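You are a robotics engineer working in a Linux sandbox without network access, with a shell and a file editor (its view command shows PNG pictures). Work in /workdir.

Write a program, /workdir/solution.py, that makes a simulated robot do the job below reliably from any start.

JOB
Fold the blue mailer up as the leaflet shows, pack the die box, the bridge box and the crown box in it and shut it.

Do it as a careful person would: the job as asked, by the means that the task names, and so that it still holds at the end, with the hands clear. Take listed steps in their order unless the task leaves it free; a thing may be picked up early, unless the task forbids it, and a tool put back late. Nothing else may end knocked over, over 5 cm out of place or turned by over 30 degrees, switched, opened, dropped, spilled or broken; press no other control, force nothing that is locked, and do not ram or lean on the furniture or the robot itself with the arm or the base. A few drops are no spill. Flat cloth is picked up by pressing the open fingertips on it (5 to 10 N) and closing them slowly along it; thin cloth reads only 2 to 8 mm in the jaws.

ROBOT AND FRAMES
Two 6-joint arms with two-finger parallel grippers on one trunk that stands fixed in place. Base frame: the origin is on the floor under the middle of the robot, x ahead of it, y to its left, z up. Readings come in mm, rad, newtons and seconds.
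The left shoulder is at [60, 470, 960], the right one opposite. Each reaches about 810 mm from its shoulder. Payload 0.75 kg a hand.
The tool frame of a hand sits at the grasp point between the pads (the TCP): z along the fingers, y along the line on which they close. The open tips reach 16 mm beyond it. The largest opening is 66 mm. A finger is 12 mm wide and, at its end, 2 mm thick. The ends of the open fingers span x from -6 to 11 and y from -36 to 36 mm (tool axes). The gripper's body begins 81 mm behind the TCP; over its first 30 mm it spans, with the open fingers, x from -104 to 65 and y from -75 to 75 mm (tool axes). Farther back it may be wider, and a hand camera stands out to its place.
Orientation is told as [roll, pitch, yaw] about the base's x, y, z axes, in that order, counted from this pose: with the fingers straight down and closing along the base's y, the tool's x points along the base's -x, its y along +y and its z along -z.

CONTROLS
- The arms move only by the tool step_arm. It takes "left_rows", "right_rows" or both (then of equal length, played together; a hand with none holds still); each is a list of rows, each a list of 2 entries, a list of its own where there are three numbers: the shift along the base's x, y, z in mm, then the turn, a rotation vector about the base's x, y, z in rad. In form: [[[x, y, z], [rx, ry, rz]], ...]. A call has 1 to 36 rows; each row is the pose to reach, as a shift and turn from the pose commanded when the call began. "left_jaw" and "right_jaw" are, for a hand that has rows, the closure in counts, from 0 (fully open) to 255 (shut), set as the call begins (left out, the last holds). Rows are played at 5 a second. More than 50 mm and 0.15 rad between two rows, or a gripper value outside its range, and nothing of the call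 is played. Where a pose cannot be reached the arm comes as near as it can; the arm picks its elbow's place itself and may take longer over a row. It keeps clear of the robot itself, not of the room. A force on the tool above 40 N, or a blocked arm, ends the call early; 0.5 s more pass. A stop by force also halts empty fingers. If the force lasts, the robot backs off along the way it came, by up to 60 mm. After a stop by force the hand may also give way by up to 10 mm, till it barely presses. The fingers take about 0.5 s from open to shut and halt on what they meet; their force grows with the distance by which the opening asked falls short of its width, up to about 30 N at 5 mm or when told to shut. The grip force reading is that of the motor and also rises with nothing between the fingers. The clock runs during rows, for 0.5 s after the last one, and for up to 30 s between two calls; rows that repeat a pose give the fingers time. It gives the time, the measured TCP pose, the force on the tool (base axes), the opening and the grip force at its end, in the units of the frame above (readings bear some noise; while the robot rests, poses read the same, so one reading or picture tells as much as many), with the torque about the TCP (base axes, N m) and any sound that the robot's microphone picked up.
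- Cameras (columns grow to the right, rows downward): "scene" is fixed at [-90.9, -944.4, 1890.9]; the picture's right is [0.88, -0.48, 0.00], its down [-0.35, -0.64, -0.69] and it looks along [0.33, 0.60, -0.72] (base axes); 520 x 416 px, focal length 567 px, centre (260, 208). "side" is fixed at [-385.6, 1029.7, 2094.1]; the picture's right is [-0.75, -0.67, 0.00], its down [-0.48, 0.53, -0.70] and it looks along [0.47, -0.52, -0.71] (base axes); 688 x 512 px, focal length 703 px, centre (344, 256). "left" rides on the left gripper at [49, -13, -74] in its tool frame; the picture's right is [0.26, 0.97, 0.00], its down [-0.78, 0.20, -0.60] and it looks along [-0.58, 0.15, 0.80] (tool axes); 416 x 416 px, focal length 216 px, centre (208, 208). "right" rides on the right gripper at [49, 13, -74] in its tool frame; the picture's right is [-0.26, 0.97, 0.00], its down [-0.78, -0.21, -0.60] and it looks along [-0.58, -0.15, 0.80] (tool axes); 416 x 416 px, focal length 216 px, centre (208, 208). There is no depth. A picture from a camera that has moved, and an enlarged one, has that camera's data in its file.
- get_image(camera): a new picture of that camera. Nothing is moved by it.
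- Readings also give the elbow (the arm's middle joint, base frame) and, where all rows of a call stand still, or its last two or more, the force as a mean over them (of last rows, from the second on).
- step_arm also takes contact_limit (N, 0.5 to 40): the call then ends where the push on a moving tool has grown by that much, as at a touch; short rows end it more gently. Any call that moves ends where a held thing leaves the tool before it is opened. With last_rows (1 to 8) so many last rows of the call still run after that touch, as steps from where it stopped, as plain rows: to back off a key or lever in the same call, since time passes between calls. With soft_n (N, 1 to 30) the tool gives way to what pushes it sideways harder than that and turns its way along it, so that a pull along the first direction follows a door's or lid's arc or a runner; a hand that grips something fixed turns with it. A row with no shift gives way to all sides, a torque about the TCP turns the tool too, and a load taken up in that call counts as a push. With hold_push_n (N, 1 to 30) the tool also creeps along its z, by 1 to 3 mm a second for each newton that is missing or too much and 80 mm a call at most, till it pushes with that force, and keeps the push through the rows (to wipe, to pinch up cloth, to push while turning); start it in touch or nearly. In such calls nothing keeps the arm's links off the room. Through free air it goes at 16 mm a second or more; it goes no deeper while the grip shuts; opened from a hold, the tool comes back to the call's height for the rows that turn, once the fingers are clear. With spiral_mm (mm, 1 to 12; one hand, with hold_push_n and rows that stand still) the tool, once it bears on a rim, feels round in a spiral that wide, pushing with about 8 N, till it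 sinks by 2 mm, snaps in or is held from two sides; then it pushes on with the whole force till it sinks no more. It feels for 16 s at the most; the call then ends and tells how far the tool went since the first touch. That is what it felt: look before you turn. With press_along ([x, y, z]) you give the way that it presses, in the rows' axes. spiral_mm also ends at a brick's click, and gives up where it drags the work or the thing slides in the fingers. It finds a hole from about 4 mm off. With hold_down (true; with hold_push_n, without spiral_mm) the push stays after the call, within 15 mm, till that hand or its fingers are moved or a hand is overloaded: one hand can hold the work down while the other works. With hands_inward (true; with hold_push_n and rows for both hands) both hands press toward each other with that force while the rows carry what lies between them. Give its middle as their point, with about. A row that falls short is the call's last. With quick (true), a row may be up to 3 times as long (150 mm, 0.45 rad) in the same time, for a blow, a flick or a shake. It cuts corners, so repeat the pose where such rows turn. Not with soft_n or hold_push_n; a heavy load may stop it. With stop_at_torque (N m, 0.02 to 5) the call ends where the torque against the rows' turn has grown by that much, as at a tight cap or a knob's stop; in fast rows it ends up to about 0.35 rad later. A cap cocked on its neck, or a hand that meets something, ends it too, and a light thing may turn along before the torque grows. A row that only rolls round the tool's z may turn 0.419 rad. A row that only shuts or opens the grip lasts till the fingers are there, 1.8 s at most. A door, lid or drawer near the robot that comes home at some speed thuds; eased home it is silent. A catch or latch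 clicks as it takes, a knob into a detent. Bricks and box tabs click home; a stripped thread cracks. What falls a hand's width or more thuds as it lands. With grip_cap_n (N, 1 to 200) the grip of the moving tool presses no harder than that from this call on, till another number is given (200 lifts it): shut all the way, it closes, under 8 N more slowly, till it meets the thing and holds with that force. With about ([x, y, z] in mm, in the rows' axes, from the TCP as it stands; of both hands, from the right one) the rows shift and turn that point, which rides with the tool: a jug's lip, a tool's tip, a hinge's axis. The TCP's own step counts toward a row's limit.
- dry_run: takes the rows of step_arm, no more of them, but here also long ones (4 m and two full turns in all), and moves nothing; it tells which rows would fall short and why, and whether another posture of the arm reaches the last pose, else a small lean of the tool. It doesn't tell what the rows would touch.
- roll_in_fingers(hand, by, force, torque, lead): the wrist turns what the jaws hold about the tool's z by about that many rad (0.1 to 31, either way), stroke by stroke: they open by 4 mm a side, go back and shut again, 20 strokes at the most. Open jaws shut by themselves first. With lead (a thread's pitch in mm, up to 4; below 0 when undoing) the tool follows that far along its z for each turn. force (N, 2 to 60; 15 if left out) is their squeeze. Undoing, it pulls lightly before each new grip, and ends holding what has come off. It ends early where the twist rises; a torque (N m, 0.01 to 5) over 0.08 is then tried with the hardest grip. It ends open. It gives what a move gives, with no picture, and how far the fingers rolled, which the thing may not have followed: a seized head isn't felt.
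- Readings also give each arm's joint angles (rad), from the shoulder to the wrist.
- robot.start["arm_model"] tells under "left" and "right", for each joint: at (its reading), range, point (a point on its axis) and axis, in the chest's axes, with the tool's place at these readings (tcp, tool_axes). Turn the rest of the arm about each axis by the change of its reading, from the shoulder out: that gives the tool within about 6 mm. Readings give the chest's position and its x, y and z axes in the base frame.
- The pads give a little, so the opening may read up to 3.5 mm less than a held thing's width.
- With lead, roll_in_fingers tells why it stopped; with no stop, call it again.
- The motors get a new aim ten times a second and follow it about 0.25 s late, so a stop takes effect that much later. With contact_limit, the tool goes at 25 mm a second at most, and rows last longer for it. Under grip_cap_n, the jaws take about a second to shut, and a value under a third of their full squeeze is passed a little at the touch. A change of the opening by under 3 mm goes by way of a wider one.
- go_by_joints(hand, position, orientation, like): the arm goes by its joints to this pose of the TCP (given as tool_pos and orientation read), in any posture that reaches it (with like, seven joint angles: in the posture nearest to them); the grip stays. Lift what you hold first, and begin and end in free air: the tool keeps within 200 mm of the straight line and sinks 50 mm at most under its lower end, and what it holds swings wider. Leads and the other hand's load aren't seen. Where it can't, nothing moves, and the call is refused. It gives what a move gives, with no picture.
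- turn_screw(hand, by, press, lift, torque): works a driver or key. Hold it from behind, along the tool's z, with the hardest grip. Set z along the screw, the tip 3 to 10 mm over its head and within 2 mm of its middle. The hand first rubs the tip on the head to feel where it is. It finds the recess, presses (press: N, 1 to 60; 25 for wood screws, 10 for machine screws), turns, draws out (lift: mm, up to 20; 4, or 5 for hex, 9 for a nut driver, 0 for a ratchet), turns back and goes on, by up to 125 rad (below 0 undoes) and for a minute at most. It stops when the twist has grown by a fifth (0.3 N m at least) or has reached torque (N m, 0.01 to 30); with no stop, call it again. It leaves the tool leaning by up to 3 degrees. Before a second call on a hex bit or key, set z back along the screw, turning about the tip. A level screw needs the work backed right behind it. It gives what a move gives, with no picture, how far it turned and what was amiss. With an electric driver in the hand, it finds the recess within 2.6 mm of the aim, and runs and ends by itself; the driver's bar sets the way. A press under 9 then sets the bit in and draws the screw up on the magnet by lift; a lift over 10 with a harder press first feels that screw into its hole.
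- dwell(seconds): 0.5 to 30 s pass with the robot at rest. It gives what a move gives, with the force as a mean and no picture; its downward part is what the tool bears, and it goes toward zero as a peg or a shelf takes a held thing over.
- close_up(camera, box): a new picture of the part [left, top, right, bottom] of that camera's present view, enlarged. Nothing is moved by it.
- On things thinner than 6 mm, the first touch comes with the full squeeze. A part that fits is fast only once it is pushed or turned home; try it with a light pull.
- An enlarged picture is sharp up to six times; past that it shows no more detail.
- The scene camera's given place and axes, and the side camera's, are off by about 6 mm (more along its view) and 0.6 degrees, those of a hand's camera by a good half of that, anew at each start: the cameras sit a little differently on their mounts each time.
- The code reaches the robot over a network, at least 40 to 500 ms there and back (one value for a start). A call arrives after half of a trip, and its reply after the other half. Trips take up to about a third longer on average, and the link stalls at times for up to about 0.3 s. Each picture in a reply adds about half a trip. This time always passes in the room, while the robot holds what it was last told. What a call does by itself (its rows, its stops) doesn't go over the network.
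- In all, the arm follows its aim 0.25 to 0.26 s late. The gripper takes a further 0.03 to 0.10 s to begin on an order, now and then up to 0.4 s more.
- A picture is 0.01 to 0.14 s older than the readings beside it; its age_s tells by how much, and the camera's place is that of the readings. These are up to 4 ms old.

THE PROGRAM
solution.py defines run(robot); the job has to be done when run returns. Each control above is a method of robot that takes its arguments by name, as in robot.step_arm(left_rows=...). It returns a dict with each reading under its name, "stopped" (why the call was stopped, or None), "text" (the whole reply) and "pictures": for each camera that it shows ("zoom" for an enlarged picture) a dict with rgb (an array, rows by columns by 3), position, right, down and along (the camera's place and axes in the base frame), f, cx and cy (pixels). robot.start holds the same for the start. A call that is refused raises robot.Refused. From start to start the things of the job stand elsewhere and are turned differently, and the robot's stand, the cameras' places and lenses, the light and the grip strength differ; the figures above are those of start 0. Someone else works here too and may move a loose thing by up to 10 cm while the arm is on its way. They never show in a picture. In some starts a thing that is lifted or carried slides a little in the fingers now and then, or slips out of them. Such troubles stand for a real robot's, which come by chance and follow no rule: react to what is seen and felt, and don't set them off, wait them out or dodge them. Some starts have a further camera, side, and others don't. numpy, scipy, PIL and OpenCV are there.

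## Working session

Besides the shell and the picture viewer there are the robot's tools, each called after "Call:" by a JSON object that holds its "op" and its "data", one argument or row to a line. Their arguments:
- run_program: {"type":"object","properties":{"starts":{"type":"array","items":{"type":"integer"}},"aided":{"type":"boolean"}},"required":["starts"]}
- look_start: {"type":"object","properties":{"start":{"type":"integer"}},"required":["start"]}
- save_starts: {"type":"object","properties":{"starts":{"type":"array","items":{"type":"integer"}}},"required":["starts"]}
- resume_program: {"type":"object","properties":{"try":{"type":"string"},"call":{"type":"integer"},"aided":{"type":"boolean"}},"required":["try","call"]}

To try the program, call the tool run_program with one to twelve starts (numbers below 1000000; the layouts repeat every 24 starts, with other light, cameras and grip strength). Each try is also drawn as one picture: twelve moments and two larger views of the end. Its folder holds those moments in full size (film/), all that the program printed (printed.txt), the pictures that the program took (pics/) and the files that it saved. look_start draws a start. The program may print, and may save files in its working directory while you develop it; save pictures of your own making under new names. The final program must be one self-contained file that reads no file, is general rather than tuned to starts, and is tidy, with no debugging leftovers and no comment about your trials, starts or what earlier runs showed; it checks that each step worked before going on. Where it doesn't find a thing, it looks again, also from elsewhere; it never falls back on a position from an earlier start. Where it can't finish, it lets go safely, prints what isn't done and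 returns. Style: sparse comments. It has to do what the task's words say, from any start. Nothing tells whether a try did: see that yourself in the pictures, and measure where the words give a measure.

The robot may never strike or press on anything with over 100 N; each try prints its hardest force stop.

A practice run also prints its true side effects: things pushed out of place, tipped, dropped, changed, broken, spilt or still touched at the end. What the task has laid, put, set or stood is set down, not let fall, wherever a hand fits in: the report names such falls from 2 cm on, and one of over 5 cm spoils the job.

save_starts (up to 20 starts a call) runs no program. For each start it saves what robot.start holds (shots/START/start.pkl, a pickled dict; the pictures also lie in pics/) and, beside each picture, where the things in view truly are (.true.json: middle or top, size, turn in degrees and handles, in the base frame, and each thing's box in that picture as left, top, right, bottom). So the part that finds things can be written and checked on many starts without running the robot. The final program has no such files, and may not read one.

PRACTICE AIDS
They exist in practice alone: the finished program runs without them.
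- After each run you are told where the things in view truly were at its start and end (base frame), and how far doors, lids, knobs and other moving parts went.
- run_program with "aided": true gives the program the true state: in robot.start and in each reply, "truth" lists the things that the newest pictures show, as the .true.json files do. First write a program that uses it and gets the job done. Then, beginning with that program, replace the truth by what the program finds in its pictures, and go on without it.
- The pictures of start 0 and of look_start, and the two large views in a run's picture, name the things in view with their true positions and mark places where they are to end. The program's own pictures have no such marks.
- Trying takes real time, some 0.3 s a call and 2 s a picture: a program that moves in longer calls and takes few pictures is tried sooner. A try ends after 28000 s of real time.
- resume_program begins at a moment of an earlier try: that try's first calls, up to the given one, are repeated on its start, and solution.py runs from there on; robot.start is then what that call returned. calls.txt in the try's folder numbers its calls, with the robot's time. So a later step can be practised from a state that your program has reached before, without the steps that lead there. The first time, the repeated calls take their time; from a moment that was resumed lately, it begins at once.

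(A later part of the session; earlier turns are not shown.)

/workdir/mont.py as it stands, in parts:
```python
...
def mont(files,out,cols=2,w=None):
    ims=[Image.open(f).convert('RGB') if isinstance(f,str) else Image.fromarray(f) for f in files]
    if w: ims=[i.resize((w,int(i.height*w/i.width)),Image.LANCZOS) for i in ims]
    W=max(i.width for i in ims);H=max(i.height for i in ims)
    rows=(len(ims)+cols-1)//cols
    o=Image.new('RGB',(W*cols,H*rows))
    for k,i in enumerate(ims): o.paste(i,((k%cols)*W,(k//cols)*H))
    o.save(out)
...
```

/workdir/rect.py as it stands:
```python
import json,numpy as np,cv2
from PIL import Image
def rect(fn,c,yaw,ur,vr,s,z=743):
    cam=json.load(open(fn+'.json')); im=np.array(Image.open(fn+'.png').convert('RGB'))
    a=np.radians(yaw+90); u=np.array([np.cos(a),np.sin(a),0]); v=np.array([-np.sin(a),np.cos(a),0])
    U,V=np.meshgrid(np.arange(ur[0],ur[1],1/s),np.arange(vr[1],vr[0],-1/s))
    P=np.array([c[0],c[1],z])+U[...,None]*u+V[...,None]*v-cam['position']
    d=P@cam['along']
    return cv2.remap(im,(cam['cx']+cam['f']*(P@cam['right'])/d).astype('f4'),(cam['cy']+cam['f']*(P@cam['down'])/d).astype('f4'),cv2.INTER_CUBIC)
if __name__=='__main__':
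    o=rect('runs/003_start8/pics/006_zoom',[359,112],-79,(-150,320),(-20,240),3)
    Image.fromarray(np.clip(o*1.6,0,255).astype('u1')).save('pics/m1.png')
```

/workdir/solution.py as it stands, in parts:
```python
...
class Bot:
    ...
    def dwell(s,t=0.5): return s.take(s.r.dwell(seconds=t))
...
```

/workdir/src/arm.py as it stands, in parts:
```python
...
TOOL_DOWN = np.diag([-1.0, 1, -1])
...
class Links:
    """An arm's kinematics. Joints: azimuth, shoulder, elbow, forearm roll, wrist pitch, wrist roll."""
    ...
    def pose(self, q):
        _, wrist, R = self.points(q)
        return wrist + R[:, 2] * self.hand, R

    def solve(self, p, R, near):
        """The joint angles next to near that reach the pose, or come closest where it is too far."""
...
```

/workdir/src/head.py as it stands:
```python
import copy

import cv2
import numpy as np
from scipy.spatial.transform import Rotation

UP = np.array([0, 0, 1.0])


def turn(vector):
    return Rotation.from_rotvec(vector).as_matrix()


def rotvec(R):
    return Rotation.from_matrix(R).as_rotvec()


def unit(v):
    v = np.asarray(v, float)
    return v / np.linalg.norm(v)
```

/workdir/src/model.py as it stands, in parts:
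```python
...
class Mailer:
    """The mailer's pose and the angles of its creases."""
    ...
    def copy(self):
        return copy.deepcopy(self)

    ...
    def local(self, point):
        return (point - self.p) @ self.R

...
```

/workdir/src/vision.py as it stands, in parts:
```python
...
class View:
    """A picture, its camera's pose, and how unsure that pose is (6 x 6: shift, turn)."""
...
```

```bash
cd /workdir && cat src/x_lib.py src/e1.py dev.py t1.py t2.py mont.py; ls runs/014_start22
```

```text
import numpy as np, time
from PIL import Image
from scipy.spatial.transform import Rotation as Rot
np.set_printoptions(precision=1,suppress=True,linewidth=200)
R0=np.diag([-1.,1,-1])
def rv(v): return Rot.from_rotvec(v).as_matrix()
def logr(R): return Rot.from_matrix(R).as_rotvec()
def unit(v): v=np.asarray(v,float); return v/np.linalg.norm(v)
def frame(z,y=None,x=None):
    z=unit(z)
    if y is not None: x=unit(np.cross(y,z))
    else: x=unit(np.asarray(x,float)-z*(z@x))
    return np.column_stack([x,np.cross(z,x),z])
def dirv(az,el): az,el=np.radians([az,el]); return np.array([np.cos(az)*np.cos(el),np.sin(az)*np.cos(el),np.sin(el)])
class Bot:
    def __init__(s,robot):
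        s.r=robot; s.p={};s.R={};s.cp={};s.cR={};s.truth={}; s.n=0
        s.take(robot.start)
        for h in s.p: s.cp[h]=s.p[h].copy(); s.cR[h]=s.R[h].copy()
        s.cams=dict(robot.start.get('pictures',{}))
    def take(s,r):
        if 'left_tool_pos' in r:
            s.last=r
            for h in('left','right'):
                s.p[h]=np.array(r[h+'_tool_pos']); s.R[h]=Rot.from_euler('xyz',r[h+'_orientation']).as_matrix()@R0
        for t in r.get('truth',[]): s.truth[t['name']]=t
        s.now={t['name']:t for t in r.get('truth',[])}
        return r
    def move(s,left=None,right=None,v=120,w=0.6,hold=0,**kw):
        paths={h:p for h,p in(('left',left),('right',right)) if p}
        nseg=max(len(p) for p in paths.values()); rows={h:[] for h in paths}
        cur={h:(s.cp[h],s.cR[h]) for h in paths}
        for i in range(nseg):
            nxt={h:paths[h][min(i,len(paths[h])-1)] for h in paths}
            nxt={h:(np.asarray(nxt[h][0],float),cur[h][1] if nxt[h][1] is None else nxt[h][1]) for h in paths}
            n=max(1,*[int(np.ceil(max(np.linalg.norm(nxt[h][0]-cur[h][0])/(v/5),np.linalg.norm(logr(nxt[h][1]@cur[h][1].T))/(w/5)))) for h in paths])
            for h in paths:
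                d=logr(nxt[h][1]@cur[h][1].T)
                rows[h]+=[(cur[h][0]+(nxt[h][0]-cur[h][0])*k/n,rv(d*k/n)@cur[h][1]) for k in range(1,n+1)]
            cur=nxt
        for h in rows: rows[h]+=[rows[h][-1]]*hold
        N=len(rows[h]); i=0
        while i<N:
            j=min(N,i+36)
            while any(np.linalg.norm(logr(R@s.cR[h].T))>2.9 for h in rows for _,R in rows[h][i:j]): j-=1
            a={h+'_rows':[[(p-s.cp[h]).tolist(),logr(R@s.cR[h].T).tolist()] for p,R in rows[h][i:j]] for h in rows}
            r=s.take(s.r.step_arm(**a,**kw))
            for h in rows: s.cp[h],s.cR[h]=rows[h][j-1]
            extra=[k+':'+str(r[k]) for k in r if not k.startswith(('left_','right_','chest','stops so','left joints','right joints')) and k not in('t','text','truth','pictures','stopped')]
            if extra and not r['stopped']: print('   ',extra)
            if r['stopped'] or 'hold_push_n' in kw or 'soft_n' in kw:
                if r['stopped']: print('    STOP',r['stopped'][:90])
                for h in rows: s.cp[h],s.cR[h]=s.p[h].copy(),s.R[h].copy()
                if r['stopped']: return r
            i=j
        return r
    def show(s,tag='',hs=('left','right')):
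        r=s.last
        print(tag,'t',r['t'],*[f"{h[0]} p{s.p[h]} e{s.p[h]-s.cp[h]} er{np.degrees(logr(s.R[h]@s.cR[h].T))} F{np.array(r[h+'_ft_force'])} w{r[h+'_grip_width']}" for h in hs])
    def ang(s,tag='',thr=0.9):
        m=s.now.get('blue mailer',{})
        ab=lambda n:''.join(w[0] for w in n.split()[2:])+('' if len(n.split())>3 else n.split()[-1][1:])
        print('  ',tag,m.get('centre'),m.get('yaw'),m.get('tilt'),' '.join(f"{ab(n)}={t['now']:.0f}" for n,t in sorted(s.now.items()) if 'now' in t and abs(t['now'])>thr))
    def zoom(s,cam,P,half,name=None):
        c=s.cams[cam]
        d=np.array(P)-c['position']; z=d@c['along']; u=c['cx']+c['f']*(d@c['right'])/z; v=c['cy']+c['f']*(d@c['down'])/z
        h=half*c['f']/z; H,W=c['rgb'].shape[:2]; k=W/H
        u=np.clip(u,h*k,W-h*k); v=np.clip(v,h,H-h)
        r=s.take(s.r.close_up(camera=cam,box=[int(u-h*k),int(v-h),int(u+h*k),int(v+h)]))
        p=r['pictures']['zoom']; s.save(p,name or cam); return p
    def pic(s,cam,name=None):
        p=s.take(s.r.get_image(camera=cam))['pictures'][cam]; s.save(p,name or cam); return p
    def save(s,p,name):
        Image.fromarray(p['rgb']).save(f'z{s.n:02d}_{name}.png'); s.n+=1
    def dwell(s,t=0.5): return s.take(s.r.dwell(seconds=t))
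import pickle
def run(robot):
    b=Bot(robot); log=[]
    c=b.cams['side']; P=np.array([400,150,900.])
    b.move(right=[([330,-430,1050],R0)],v=200)
    def rec(tag):
        pic=b.zoom('side',b.p['left']-b.R['left'][:,2]*70,125,tag)
        log.append((tag,{k:v for k,v in b.last.items() if k not in('truth','pictures','text')},pic))
    view=unit(P-c['position'])
    z=unit(np.array([0,0,-1.])-view*(-view[2])); z=unit(z*0+np.cross(view,np.cross([0,0,-1.],view)))
    print(view,z)
    for tag,R in(('xz',frame(z,y=view)),('yz',frame(z,x=view))):
        if R[0,0]>0: R=R@rv([0,0,np.pi])
        for jaw in(0,255):
            b.move(left=[(P,R)],left_jaw=jaw,v=200,hold=3); b.show(tag,['left']); rec(f'{tag}{jaw}')
    b.move(left=[(P,R0)],left_jaw=0,v=200,hold=3)
    r=robot.close_up(camera='left',box=[150,130,370,260]); b.save(r['pictures']['zoom'],'tips'); log.append(('tips',None,r['pictures']['zoom']))
    for j in(40,80,120,160,200,230,240,250,255,240,200,120):
        b.move(left=[(P,R0)],left_jaw=j,hold=2); print(j,b.last['left_grip_width'],end='; ')
    pickle.dump((dict(robot.start),log),open('cal.pkl','wb'))
import numpy as np, pickle, json, cv2, os
for f in ['head','model','vision','arm']:
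    if os.path.exists(f'src/{f}.py'): exec(open(f'src/{f}.py').read())
from mont import mont
np.set_printoptions(precision=2,suppress=True,linewidth=200)
def overlay(m,v,scale=1.5,gain=1.3):
    im=cv2.resize(np.clip(v.rgb*gain,0,255).astype('u1'),None,fx=scale,fy=scale,interpolation=cv2.INTER_CUBIC)
    panel,X,px,n,e=edges_in_view(m,v)
    for p,k in zip(px,e): cv2.circle(im,(int(p[0]*scale),int(p[1]*scale)),1,(255,255,0) if k else (255,0,0),-1)
    return im
exec(open('dev.py').read())
import time
ims=[]
for s in (16,4,22):
    st,log=pickle.load(open(f'runs/013_start{s}/cal.pkl','rb'))
    t=[x for x in st['truth'] if x['name']=='blue mailer'][0]
    m=Mailer(*t['centre'][:2],np.radians(t['yaw']+90))
    out=[]
    for h,r,cmd,pic in log:
        v=View(pic); p0,R0_=v.p.copy(),v.R.copy()
        if r: v.cov=np.diag([10.]*3+[.06]*3)**2
        t0=time.time(); fit(m,[v],unsure(),reaches=(30,30,20,15,12,8,5,3,2,1.5,1.5))
        sd=np.sqrt(np.diag(v.cov_after))
        if s==16: print(h,int(v.found.sum()),v.expected.sum(),v.p-p0,np.degrees(rotvec(v.R@R0_.T)),sd[:3],round(time.time()-t0,2))
        out.append((h,r,cmd,p0,R0_,v.p,v.R,v.cov_after,v.found.sum(),v.expected.sum()))
        if s==16 and len(out) in(1,3,5,9,30,40): ims.append(overlay(m,v,1.2))
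    pickle.dump((st,out),open(f'cal{s}.pkl','wb'))
mont(ims,'pics/m1.png',3,500)
exec(open('dev.py').read())
def chain(am,q):
    R=np.eye(3);p=np.zeros(3);A=[];P=[]
    for j in(0,1,3,4,5,6):
        a=R@np.array(am['axis'][j]); pt=p+R@np.array(am['point'][j]); A.append(a);P.append(pt+[0,0,960])
        T=turn(a*(q[j]-am['at'][j])); p=pt+T@(p-pt); R=T@R
    return np.array(A),np.array(P),p+R@np.array(am['tcp'])+[0,0,960],R@np.array(am['tool_axes']).T
R0=np.diag([-1.,1,-1])
def feats(am,r,h,pc,kinds,cmd):
    A,P,tcp,Rt=chain(am,r[h+'_joint angles'])
    Jj=np.hstack([np.cross(A,pc-P),A]).T
    ms=[(1,0.8,(P[1]+P[2])/2),(2,0.6,(P[2]+P[3])/2),(3,0.4,(P[3]+P[4])/2),(5,0.8,P[5]+Rt[:,2]*15-Rt[:,0]*10)]
    tau=np.array([sum(A[j]@np.cross(c-P[j],[0,0,-9.81*m])/1000 for k,m,c in ms if k>=j) for j in range(6)])
    F={'off':(Jj,[.03]*6),'mount':(np.block([[Rt,np.zeros((3,3))],[np.zeros((3,3)),Rt]]),[3]*3+[.005]*3),
       'sag':(Jj*tau,[.01]*6),'play':(Jj*np.tanh(tau/.05),[.005]*6),
       'base':(np.column_stack([np.r_[e,0,0,0] for e in np.eye(3)]+[np.r_[np.cross(e,pc-P[1]),e] for e in np.eye(3)]),[2]*3+[.005]*3),
       'world':(np.column_stack([np.r_[e,0,0,0] for e in np.eye(3)[:2]]+[np.r_[np.cross(UP,pc-[370,130,0]),UP]]),[.5]*2+[.005]),
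       'len':(np.column_stack([np.r_[unit(P[2]-P[1]),0,0,0],np.r_[unit(P[4]-P[2]),0,0,0]]),[2,2]),
       'gain':(Jj*np.array(r[h+'_joint angles'])[[0,1,3,4,5,6]],[.01]*6)}
    Jt=np.hstack([np.cross(A,tcp-P),A]).T
    pr=np.array(r[h+'_tool_pos']);Rr=Rotation.from_euler('xyz',r[h+'_orientation']).as_matrix()@R0
    lag=np.linalg.solve(Jt,np.r_[cmd[0]-pr,rotvec(cmd[1]@Rr.T)])
    F['lag']=(Jj*np.clip(lag,-.03,.03),[.5]*6)
    return np.hstack([F[k][0] for k in kinds]),np.concatenate([F[k][1] for k in kinds]),np.linalg.norm(tcp-pr)
for kinds in(['off','mount','world'],['off','mount','world','sag'],['off','mount','world','sag','play'],['off','mount','world','sag','base','len'],['off','mount','world','sag','gain'],['off','mount','world','sag','lag']):
  print(kinds)
  for s in(16,4,22):
    st,out=pickle.load(open(f'cal{s}.pkl','rb'))
    for h in('left','right'):
        D=[o for o in out if o[0]==h and o[8]>0.5*o[9] and o[8]>120]
        Js=[];ys=[];Ws=[]
        for _,r,cmd,p0,Ra,p1,Rb,cov,_,_ in D:
            J,sd,e=feats(st['arm_model'][h],r,h,p0,kinds,cmd); Js.append(J); ys.append(np.r_[p1-p0,rotvec(Rb@Ra.T)]); Ws.append(np.linalg.inv(cov+np.diag([.5]*3+[.002]*3)**2))
        H=np.diag(1/sd**2)+sum(J.T@W@J for J,W in zip(Js,Ws)); x=np.linalg.solve(H,sum(J.T@W@y for J,W,y in zip(Js,Ws,ys)))
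        res=np.array([y-J@x for J,y in zip(Js,ys)])
        print(' ',s,h[0],len(D),'rms',res[:,:3].std(0),np.degrees(res[:,3:].std(0)),*(['off',np.degrees(x[:6]),'mnt',x[6:9],np.degrees(x[9:12])] if len(kinds)==4 else []),np.degrees(x[15:21]) if len(kinds)==4 else np.degrees(x[21:27]) if len(kinds)==5 else '')
import sys
from PIL import Image
import numpy as np
def mont(files,out,cols=2,w=None):
    ims=[Image.open(f).convert('RGB') if isinstance(f,str) else Image.fromarray(f) for f in files]
    if w: ims=[i.resize((w,int(i.height*w/i.width)),Image.LANCZOS) for i in ims]
    W=max(i.width for i in ims);H=max(i.height for i in ims)
    rows=(len(ims)+cols-1)//cols
    o=Image.new('RGB',(W*cols,H*rows))
    for k,i in enumerate(ims): o.paste(i,((k%cols)*W,(k//cols)*H))
    o.save(out)
if __name__=='__main__':
    mont(sys.argv[4:],sys.argv[1],int(sys.argv[2]),int(sys.argv[3]))
cal.pkl
calls.txt
film
film.png
pics
printed.txt
solution.py
z00_xz0.png
z01_xz255.png
z02_yz0.png
z03_yz255.png
z04_tips.png
```

```bash
cd /workdir && python mont.py pics/m1.png 2 688 runs/014_start22/z0[0-4]*.png; cat runs/014_start22/printed.txt | tail -20
```

```text
[ 0.2  0.8 -0.6] [-0.1 -0.5 -0.8]
xz t 4.9 l p[397.7 150.9 904.9] e[-2.3  0.9  4.9] er[-0.4 -0.2  0.5] F[-1.2  0.   3.3] w66.1
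xz t 7.9 l p[396.  150.7 902.1] e[-4.   0.7  2.1] er[-0.4  0.2  0.2] F[-1.8 -0.2  0.2] w0.3
yz t 13.0 l p[398.2 155.  899.1] e[-1.8  5.  -0.9] er[ 1.5 -0.2  0.6] F[-2.3  2.  -0.3] w66.2
yz t 16.0 l p[397.9 154.8 899.3] e[-2.1  4.8 -0.7] er[ 1.4 -0.1  0.5] F[-2.8  3.2 -0.2] w0.0
40 56.1; 80 45.0; 120 35.0; 160 25.1; 200 14.0; 230 5.9; 240 3.9; 250 0.5; 255 0.5; 240 4.9; 200 13.9; 120 34.9; 
```

View /workdir/pics/m1.png

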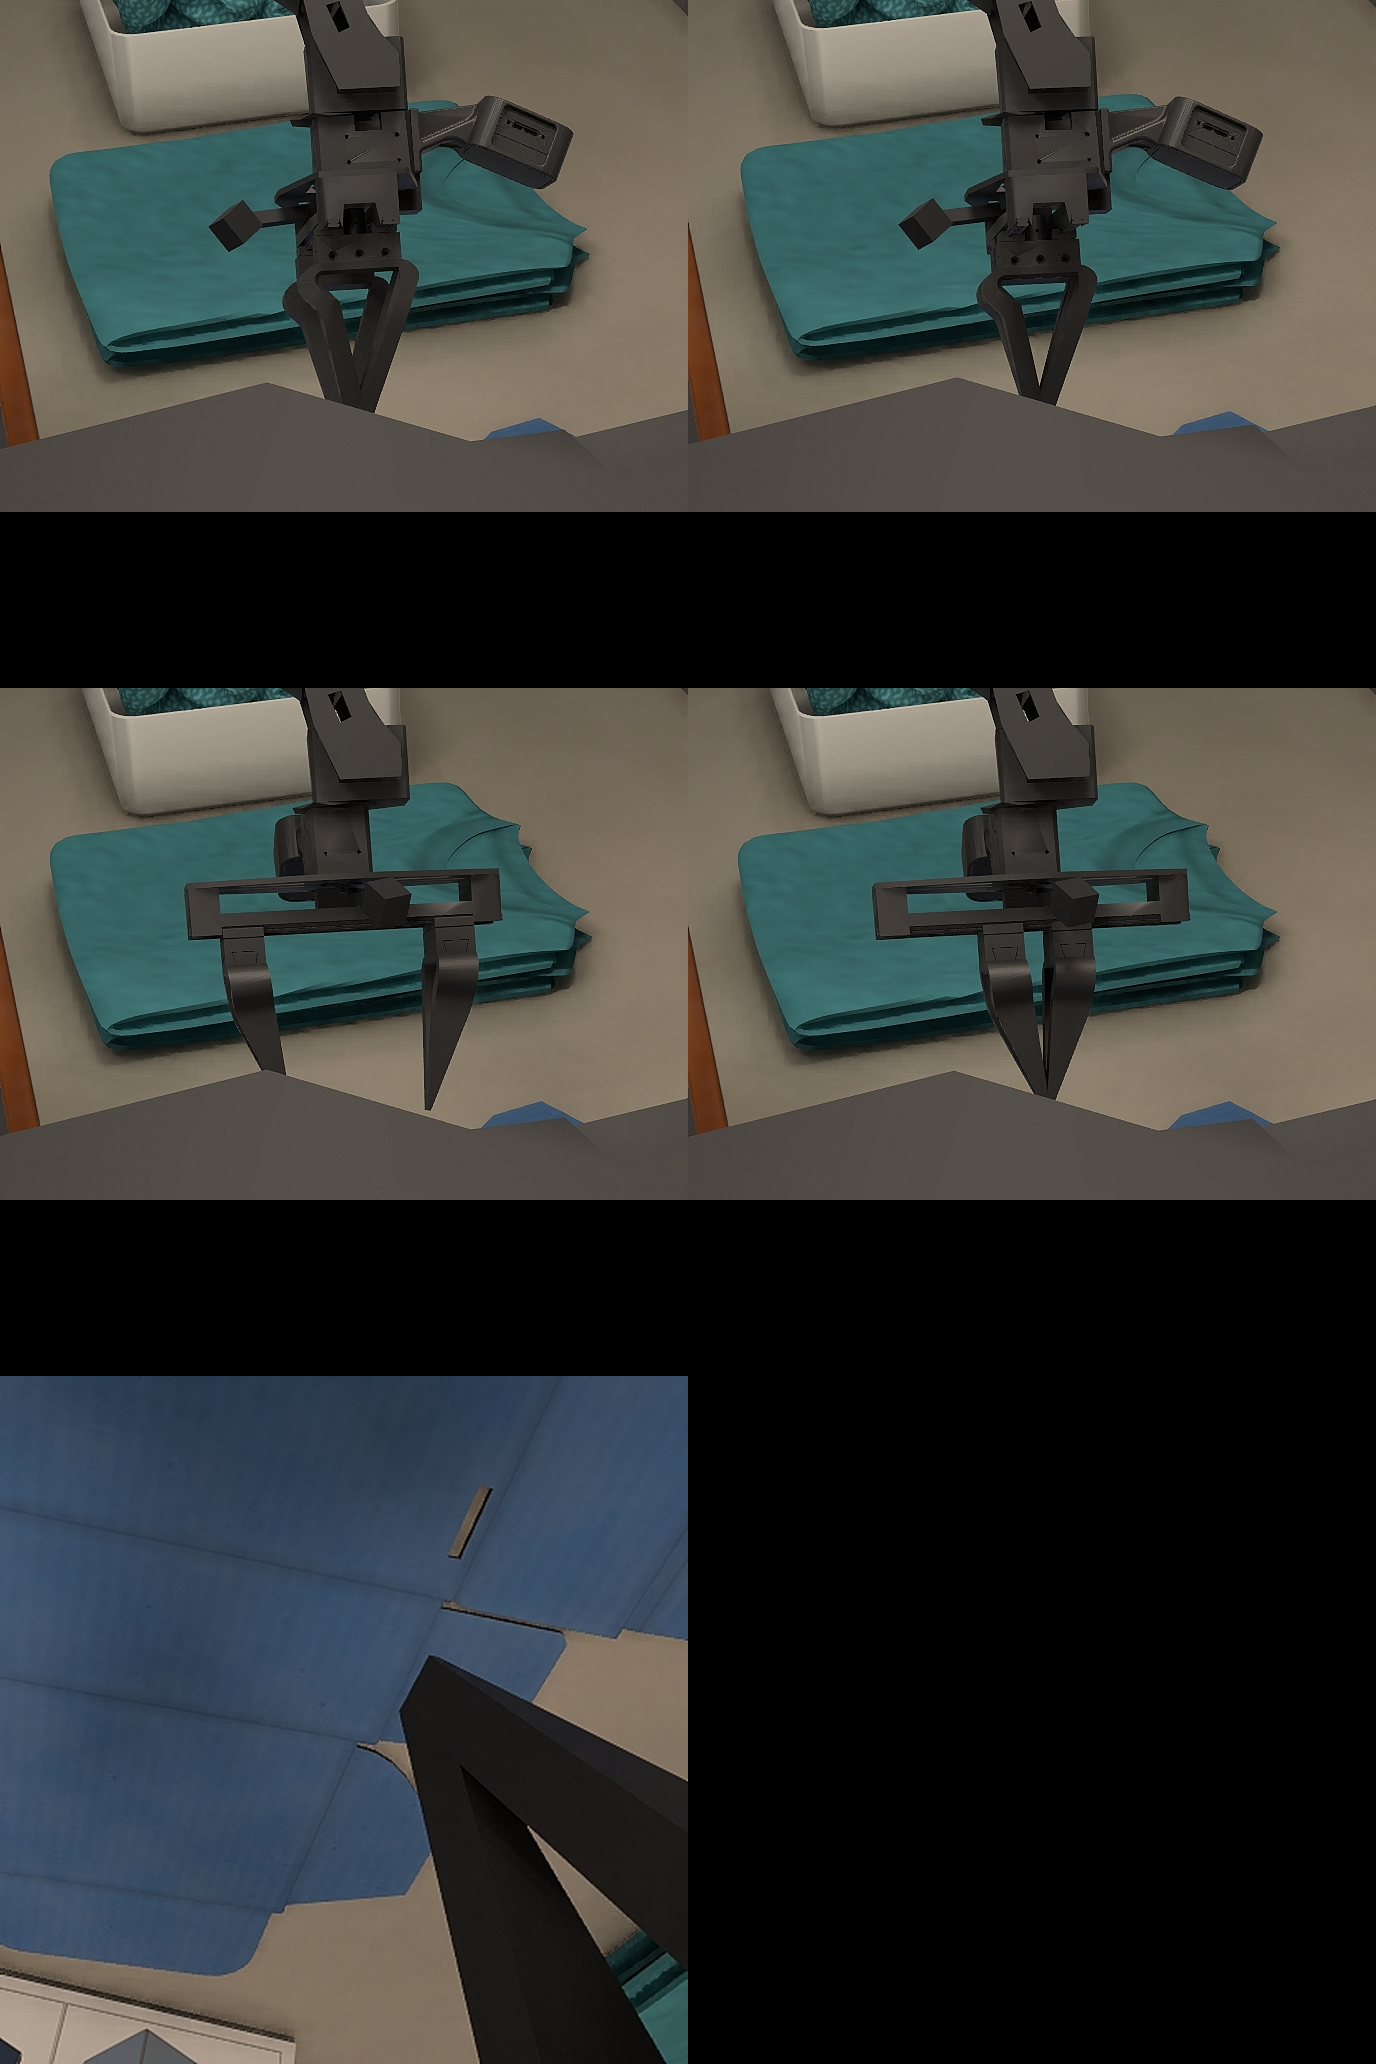

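View /workdir/start0/pics/000_scene.png

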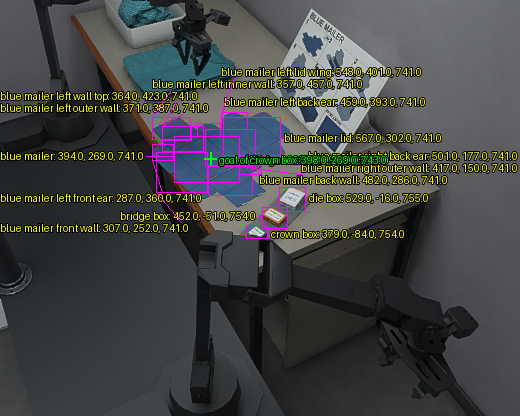

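```bash
cd /workdir && cat > t4.py <<'E'
exec(open('dev.py').read())
ims=[]
for s in (16,4,22):
    st,log=pickle.load(open(f'runs/013_start{s}/cal.pkl','rb'))
    for h in('left','right'):
        P=np.array([p['rgb'] for hh,r,c,p in log if hh==h][:8])
        im=P.max(0)[100:330]
        ims.append(np.clip(im*1.3,0,255).astype('u1'))
        p=[(r,p) for hh,r,c,p in log if hh==h][0]
        R=Rotation.from_euler('xyz',p[0][h+'_orientation']).as_matrix()@TOOL_DOWN
        v=View(p[1]); print(s,h,(v.p-p[0][h+'_tool_pos'])@R,(R.T@v.R).T.ravel(),v.f,v.cx,v.cy,p[0][h+'_grip_width'])
mont(ims,'pics/m1.png',2,700)
E
python t4.py
```

```text
16 left [ 48.77 -12.61 -73.34] [ 0.26  0.97 -0.   -0.78  0.21 -0.59 -0.58  0.15  0.8 ] 216.4 208.0 208.0 65.7
16 right [ 48.14  12.6  -74.01] [-0.26  0.97  0.   -0.77 -0.2  -0.6  -0.58 -0.15  0.8 ] 216.4 208.0 208.0 66.1
4 left [ 49.63 -12.58 -72.65] [ 0.26  0.97  0.   -0.78  0.21 -0.6  -0.58  0.15  0.8 ] 216.4 208.0 208.0 65.9
4 right [ 48.3   12.29 -73.78] [-0.26  0.97  0.   -0.78 -0.21 -0.59 -0.57 -0.15  0.8 ] 216.4 208.0 208.0 65.8
22 left [ 48.73 -12.96 -73.01] [ 0.26  0.97 -0.   -0.78  0.21 -0.6  -0.58  0.16  0.8 ] 216.4 208.0 208.0 66.1
22 right [ 48.48  13.54 -73.38] [-0.26  0.97 -0.   -0.77 -0.21 -0.6  -0.58 -0.15  0.8 ] 216.4 208.0 208.0 65.6
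```

View /workdir/pics/m1.png

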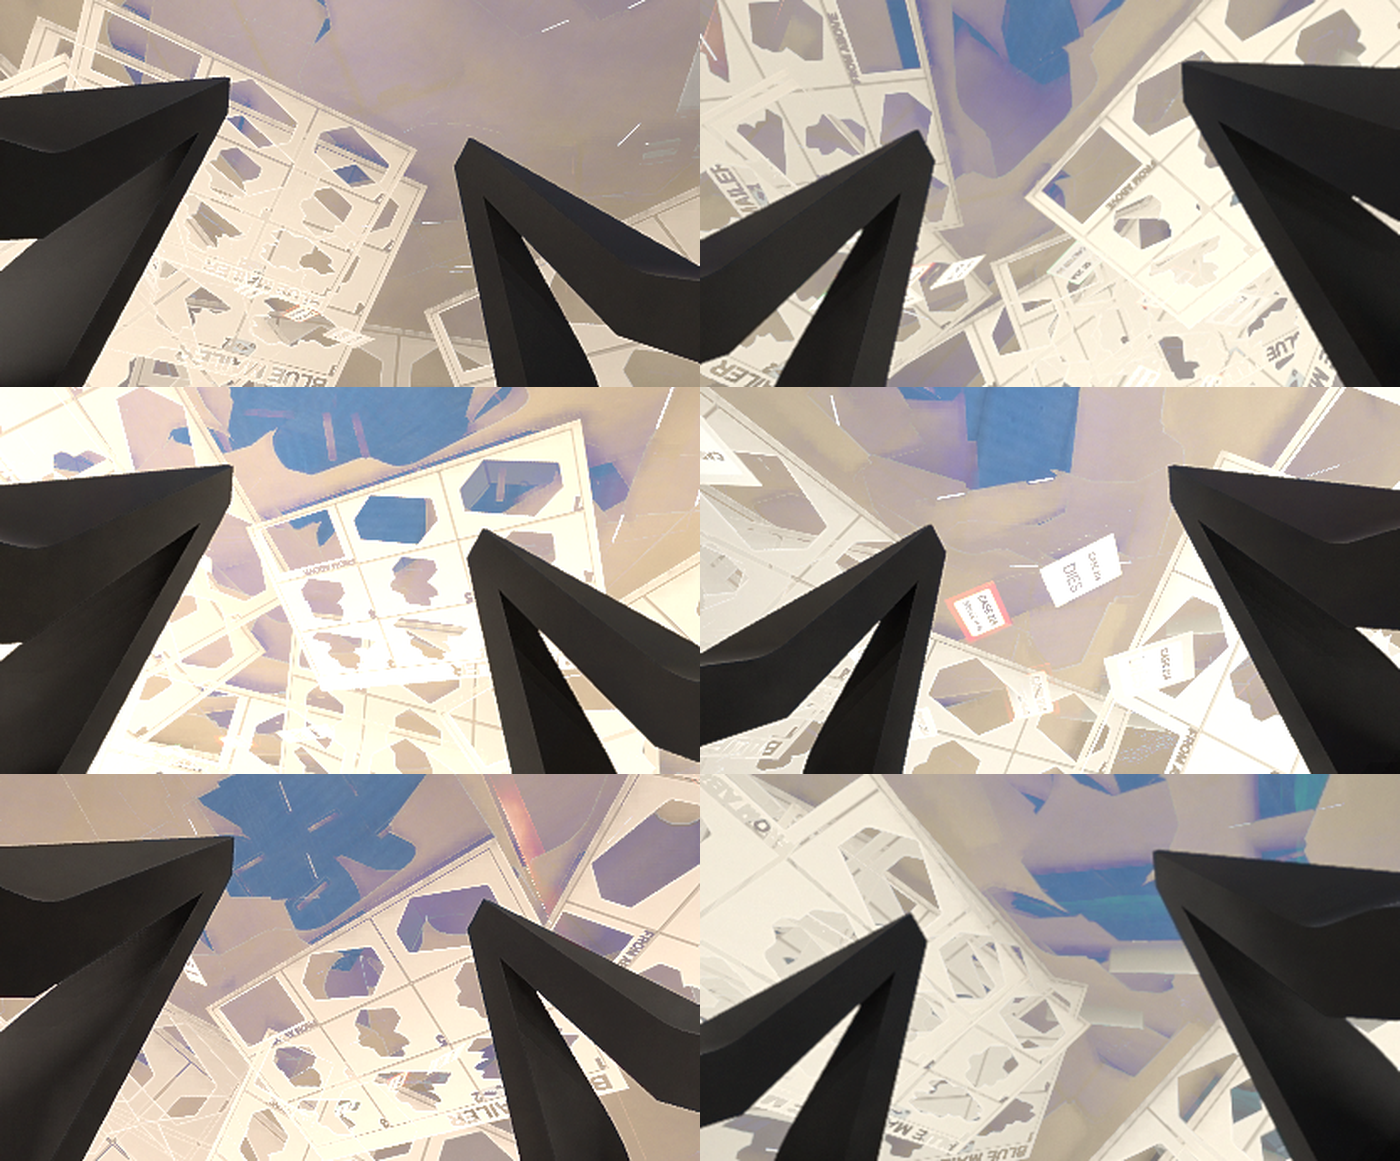

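```bash
cd /workdir
cat top.py; cat > t5.py <<'E'
exec(open('dev.py').read())
import glob
for s in range(24):
    T={}
    for f in glob.glob(f'shots/{s}/pics/*.true.json'):
        d=json.load(open(f)); d=d if isinstance(d,list) else d.get('things',d)
        for t in d: T[t['name']]=t
    st=pickle.load(open(f'shots/{s}/start.pkl','rb'))
    t=T['blue mailer']; m=Mailer(*t['centre'][:2],np.radians(t['yaw']+90))
    b=[np.round(m.local(np.array(T[n]['centre']))[:2]).astype(int).tolist() for n in('die box','bridge box','crown box') if n in T]
    other={n:(np.round(T[n].get('centre',T[n].get('top'))[:2]).astype(int).tolist(),round(T[n].get('yaw',0))) for n in T if 'mailer' not in n and 'box' not in n} if s<3 else ''
    print(s,np.round(t['centre'][:2]).astype(int),round(t['yaw']+90),b,'side' in st['pictures'],np.round(st['pictures']['scene']['position']).astype(int),other)
E
python t5.py
```

```text
import json,numpy as np,cv2
from rect import rect
from mont import mont
ims=[]
for s in range(24):
    best=None
    cs={c:json.load(open(f'shots/{s}/pics/000_{c}.json')) for c in ['scene','side']}
    a=rect(f'shots/{s}/pics/000_scene',[0,0],-90,(150,850),(-400,650),0.33,z=741)
    b=rect(f'shots/{s}/pics/000_side',[0,0],-90,(150,850),(-400,650),0.33,z=741)
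    o=np.where((a.astype(int).sum(2)/np.percentile(a.sum(2),90)>b.astype(int).sum(2)/np.percentile(b.sum(2),90)*0.7)[...,None],a,b)
    o=np.ascontiguousarray(np.rot90(np.clip(o*1.4,0,255).astype('u1')))
    cv2.putText(o,str(s),(5,20),0,0.6,(255,255,0),2)
    cv2.circle(o,(int(650*.33),int((850-350)*.33)),2,(255,0,0),-1)
    ims.append(o)
mont(ims,'pics/m1.png',4)
0 [394 269] 11 [[78, -306], [-4, -325], [-82, -344]] True [ -91 -944 1891] {}
1 [328 133] 8 [[134, -348], [178, -274], [219, -205]] True [ 155 -420 1590] {}
2 [359  93] -28 [[306, -212], [223, -203], [143, -196]] True [ 267  662 1465] {}
3 [399 325] 24 [[24, -455], [-39, -398], [-99, -346]] True [-326  986 2111] 
4 [378 133] 19 [[59, -298], [-24, -316], [-102, -334]] True [ 275  664 1486] 
5 [389 149] 9 [[192, -302], [116, -338], [43, -372]] True [ 314  760 1417] 
6 [414 211] 23 [[46, -285], [63, -368], [79, -446]] True [ 133 -770 1688] 
7 [403 244] -14 [[264, -277], [179, -285], [100, -293]] True [ 319  758 1489] 
8 [359 112] 11 [[157, -383], [76, -407], [-1, -430]] True [ -70 -616 1831] 
9 [364  79] 26 [[45, -282], [-40, -283], [-120, -283]] True [ 233  566 1520] 
10 [367 187] 5 [[84, -427], [168, -410], [247, -395]] True [ 212  757 1414] 
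11 [357  98] -18 [[323, -204], [245, -241], [173, -275]] True [ 131 1005 1595] 
12 [376 167] -39 [[428, -147], [352, -183], [279, -218]] True [ 197  740 1423] 
13 [358 154] 19 [[104, -238], [97, -322], [90, -402]] True [ 288  707 1478] 
14 [378 189] -9 [[63, -299], [148, -297], [228, -296]] True [ 209  662 1517] 
15 [378 190] 2 [[-103, -310], [-19, -329], [58, -346]] True [ 180  789 1442] 
16 [342  73] -12 [[351, -194], [266, -204], [186, -213]] True [-130 -516 1356] 
17 [410 302] -21 [[192, -418], [271, -387], [345, -357]] True [-339  966 2098] 
18 [397 198] 22 [[-194, -330], [-118, -369], [-47, -406]] True [ 123  740 1458] 
19 [337 310] 24 [[-2, -435], [-49, -363], [-93, -297]] True [ -38  818 1358] 
20 [372 223] 27 [[-48, -349], [-133, -340], [-212, -332]] True [ 120  811 1398] 
21 [340 311] -25 [[351, -289], [311, -213], [274, -143]] True [ 310  844 1475] 
22 [374 163] 10 [[149, -383], [66, -363], [-12, -344]] True [ 292  777 1400] 
23 [340 135] 19 [[-98, -255], [-24, -295], [46, -333]] True [ 166  762 1362] 
```

```bash
cd /workdir && python top.py && python -c "
from PIL import Image
print(Image.open('pics/m1.png').size)"
```

```text
(1388, 1386)
```

View /workdir/pics/m1.png

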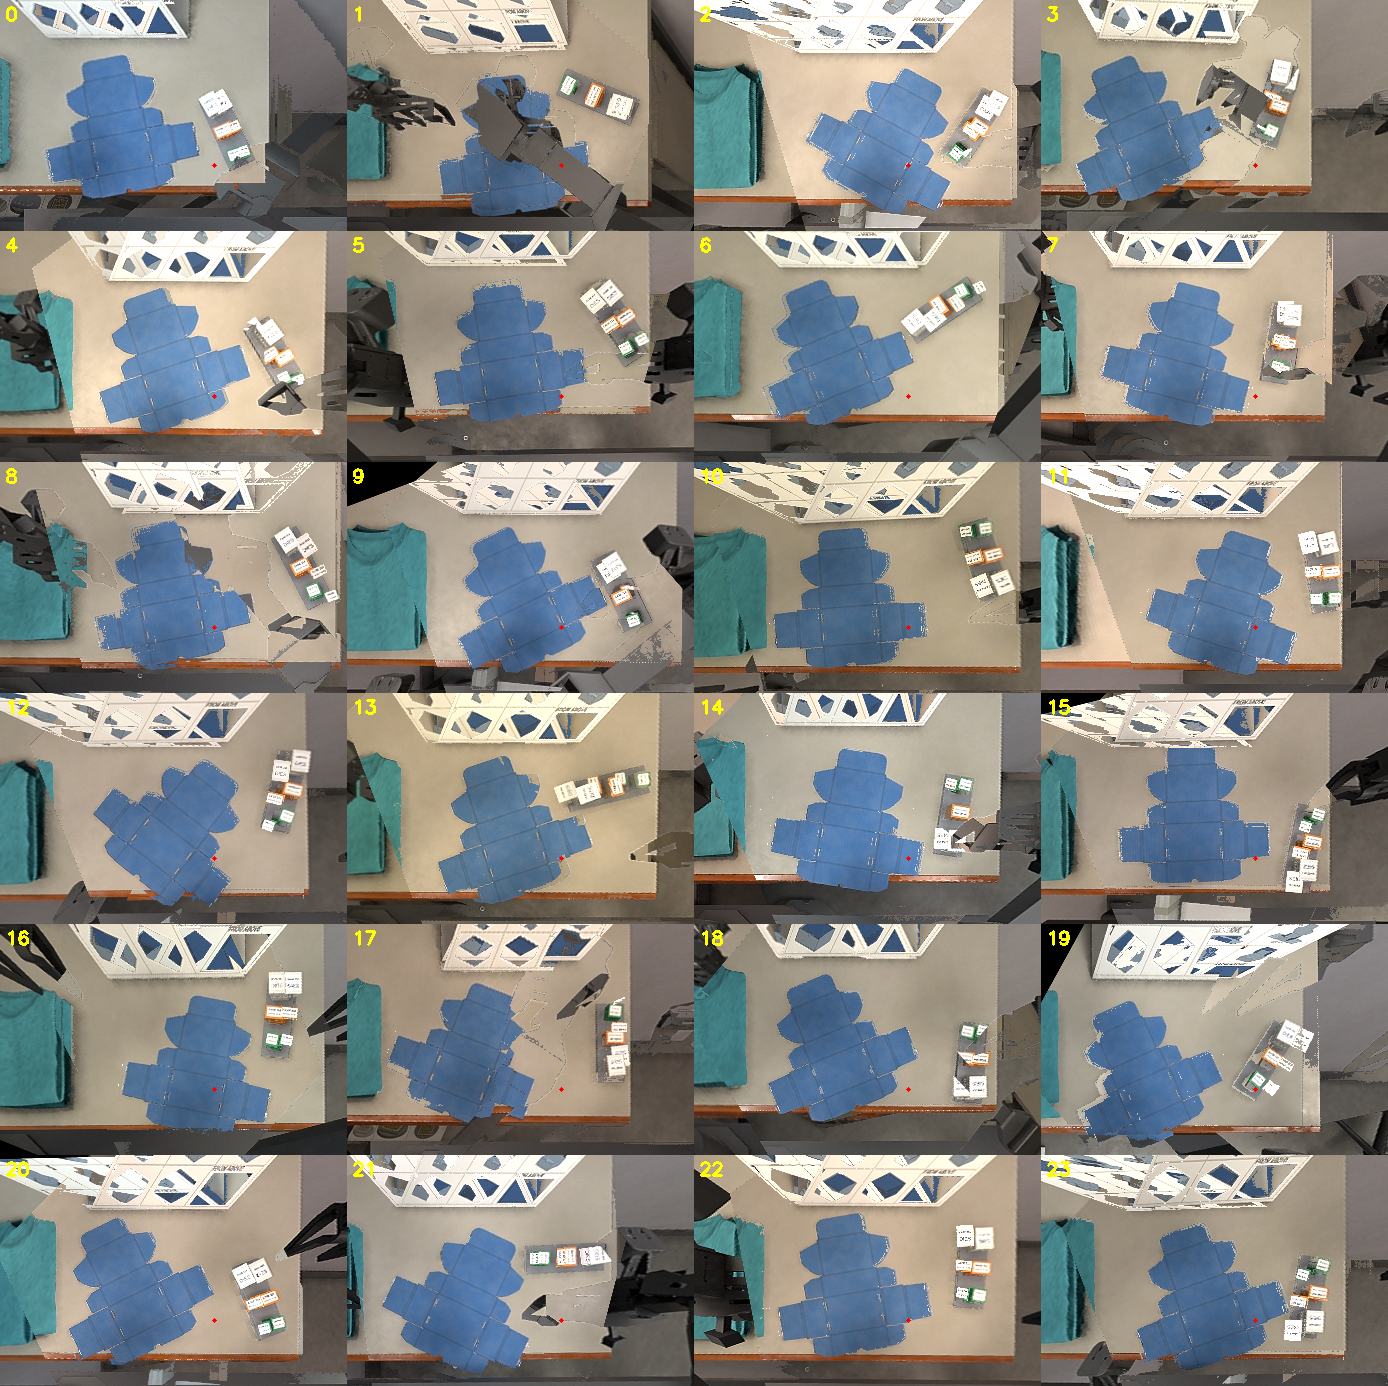

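```bash
cd /workdir && cat > src/e2.py <<'E'
import pickle
def run(robot):
    rng=np.random.default_rng(1); L={h:Links([60,s*470,960]) for h,s in(('left',1),('right',-1))}; log=[]
    def fr(az,el):
        az,el=np.radians([az,el]); return turn([0,0,az])@turn([0,-(np.pi/2-el),0])@TOOL_DOWN
    for poses in([((400,330,900),fr(-20,90)),((400,-330,900),fr(20,90))],[((390,230,850),fr(-70,50)),((380,60,860),fr(70,45))],[((300,300,880),fr(-30,70)),((520,-60,880),fr(45,60))]):
        q={}
        for h,(p,R) in zip(L,poses):
            r=robot.go_by_joints(hand=h,position=list(map(float,p)),orientation=Rotation.from_matrix(R@TOOL_DOWN).as_euler('xyz').tolist())
            q[h]=L[h].solve(np.array(p,float),R,None); print(h,q[h].round(3),r[h+'_joint angles'],r['t'],r['stopped'])
        q0={h:q[h].copy() for h in q}
        log.append(({h:q[h].copy() for h in q},0,{k:v for k,v in r.items() if k not in('truth','pictures','text')}))
        for i in range(30):
            rows={}; n=[2,4,6][i%3]; amp=[0.02,0.04,0.06][(i//3)%3]
            for h in L:
                t=q0[h]+rng.uniform(-1,1,6)*amp*np.array([1,.7,1,2,2,2])
                p0,R0=L[h].pose(q[h]); rr=[]
                for k in range(1,n+1):
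                    p,R=L[h].pose(q[h]+(t-q[h])*k/n); rr.append([(p-p0).tolist(),rotvec(R@R0.T).tolist()])
                rows[h+'_rows']=rr; q[h]=t
            try: r=robot.step_arm(**rows)
            except robot.Refused as e: print('refused',str(e)[:100]); break
            if r['stopped']: print(r['stopped'])
            log.append(({h:q[h].copy() for h in q},n,{k:v for k,v in r.items() if k not in('truth','pictures','text')}))
            if i%10==9:
                r=robot.dwell(seconds=1.0); log.append(({h:q[h].copy() for h in q},-1,{k:v for k,v in r.items() if k not in('truth','pictures','text')}))
    pickle.dump(log,open('lag.pkl','wb'))
E
sed -i 's/n=\[2,4,6\]\[i%3\]; amp=\[0.02,0.04,0.06\]\[(i\/\/3)%3\]/n=[4,6,10][i%3]; amp=[0.02,0.04,0.05][(i\/\/3)%3]/' src/e2.py; cat src/head.py src/arm.py src/e2.py > solution.py
```

```text
(no output)
```

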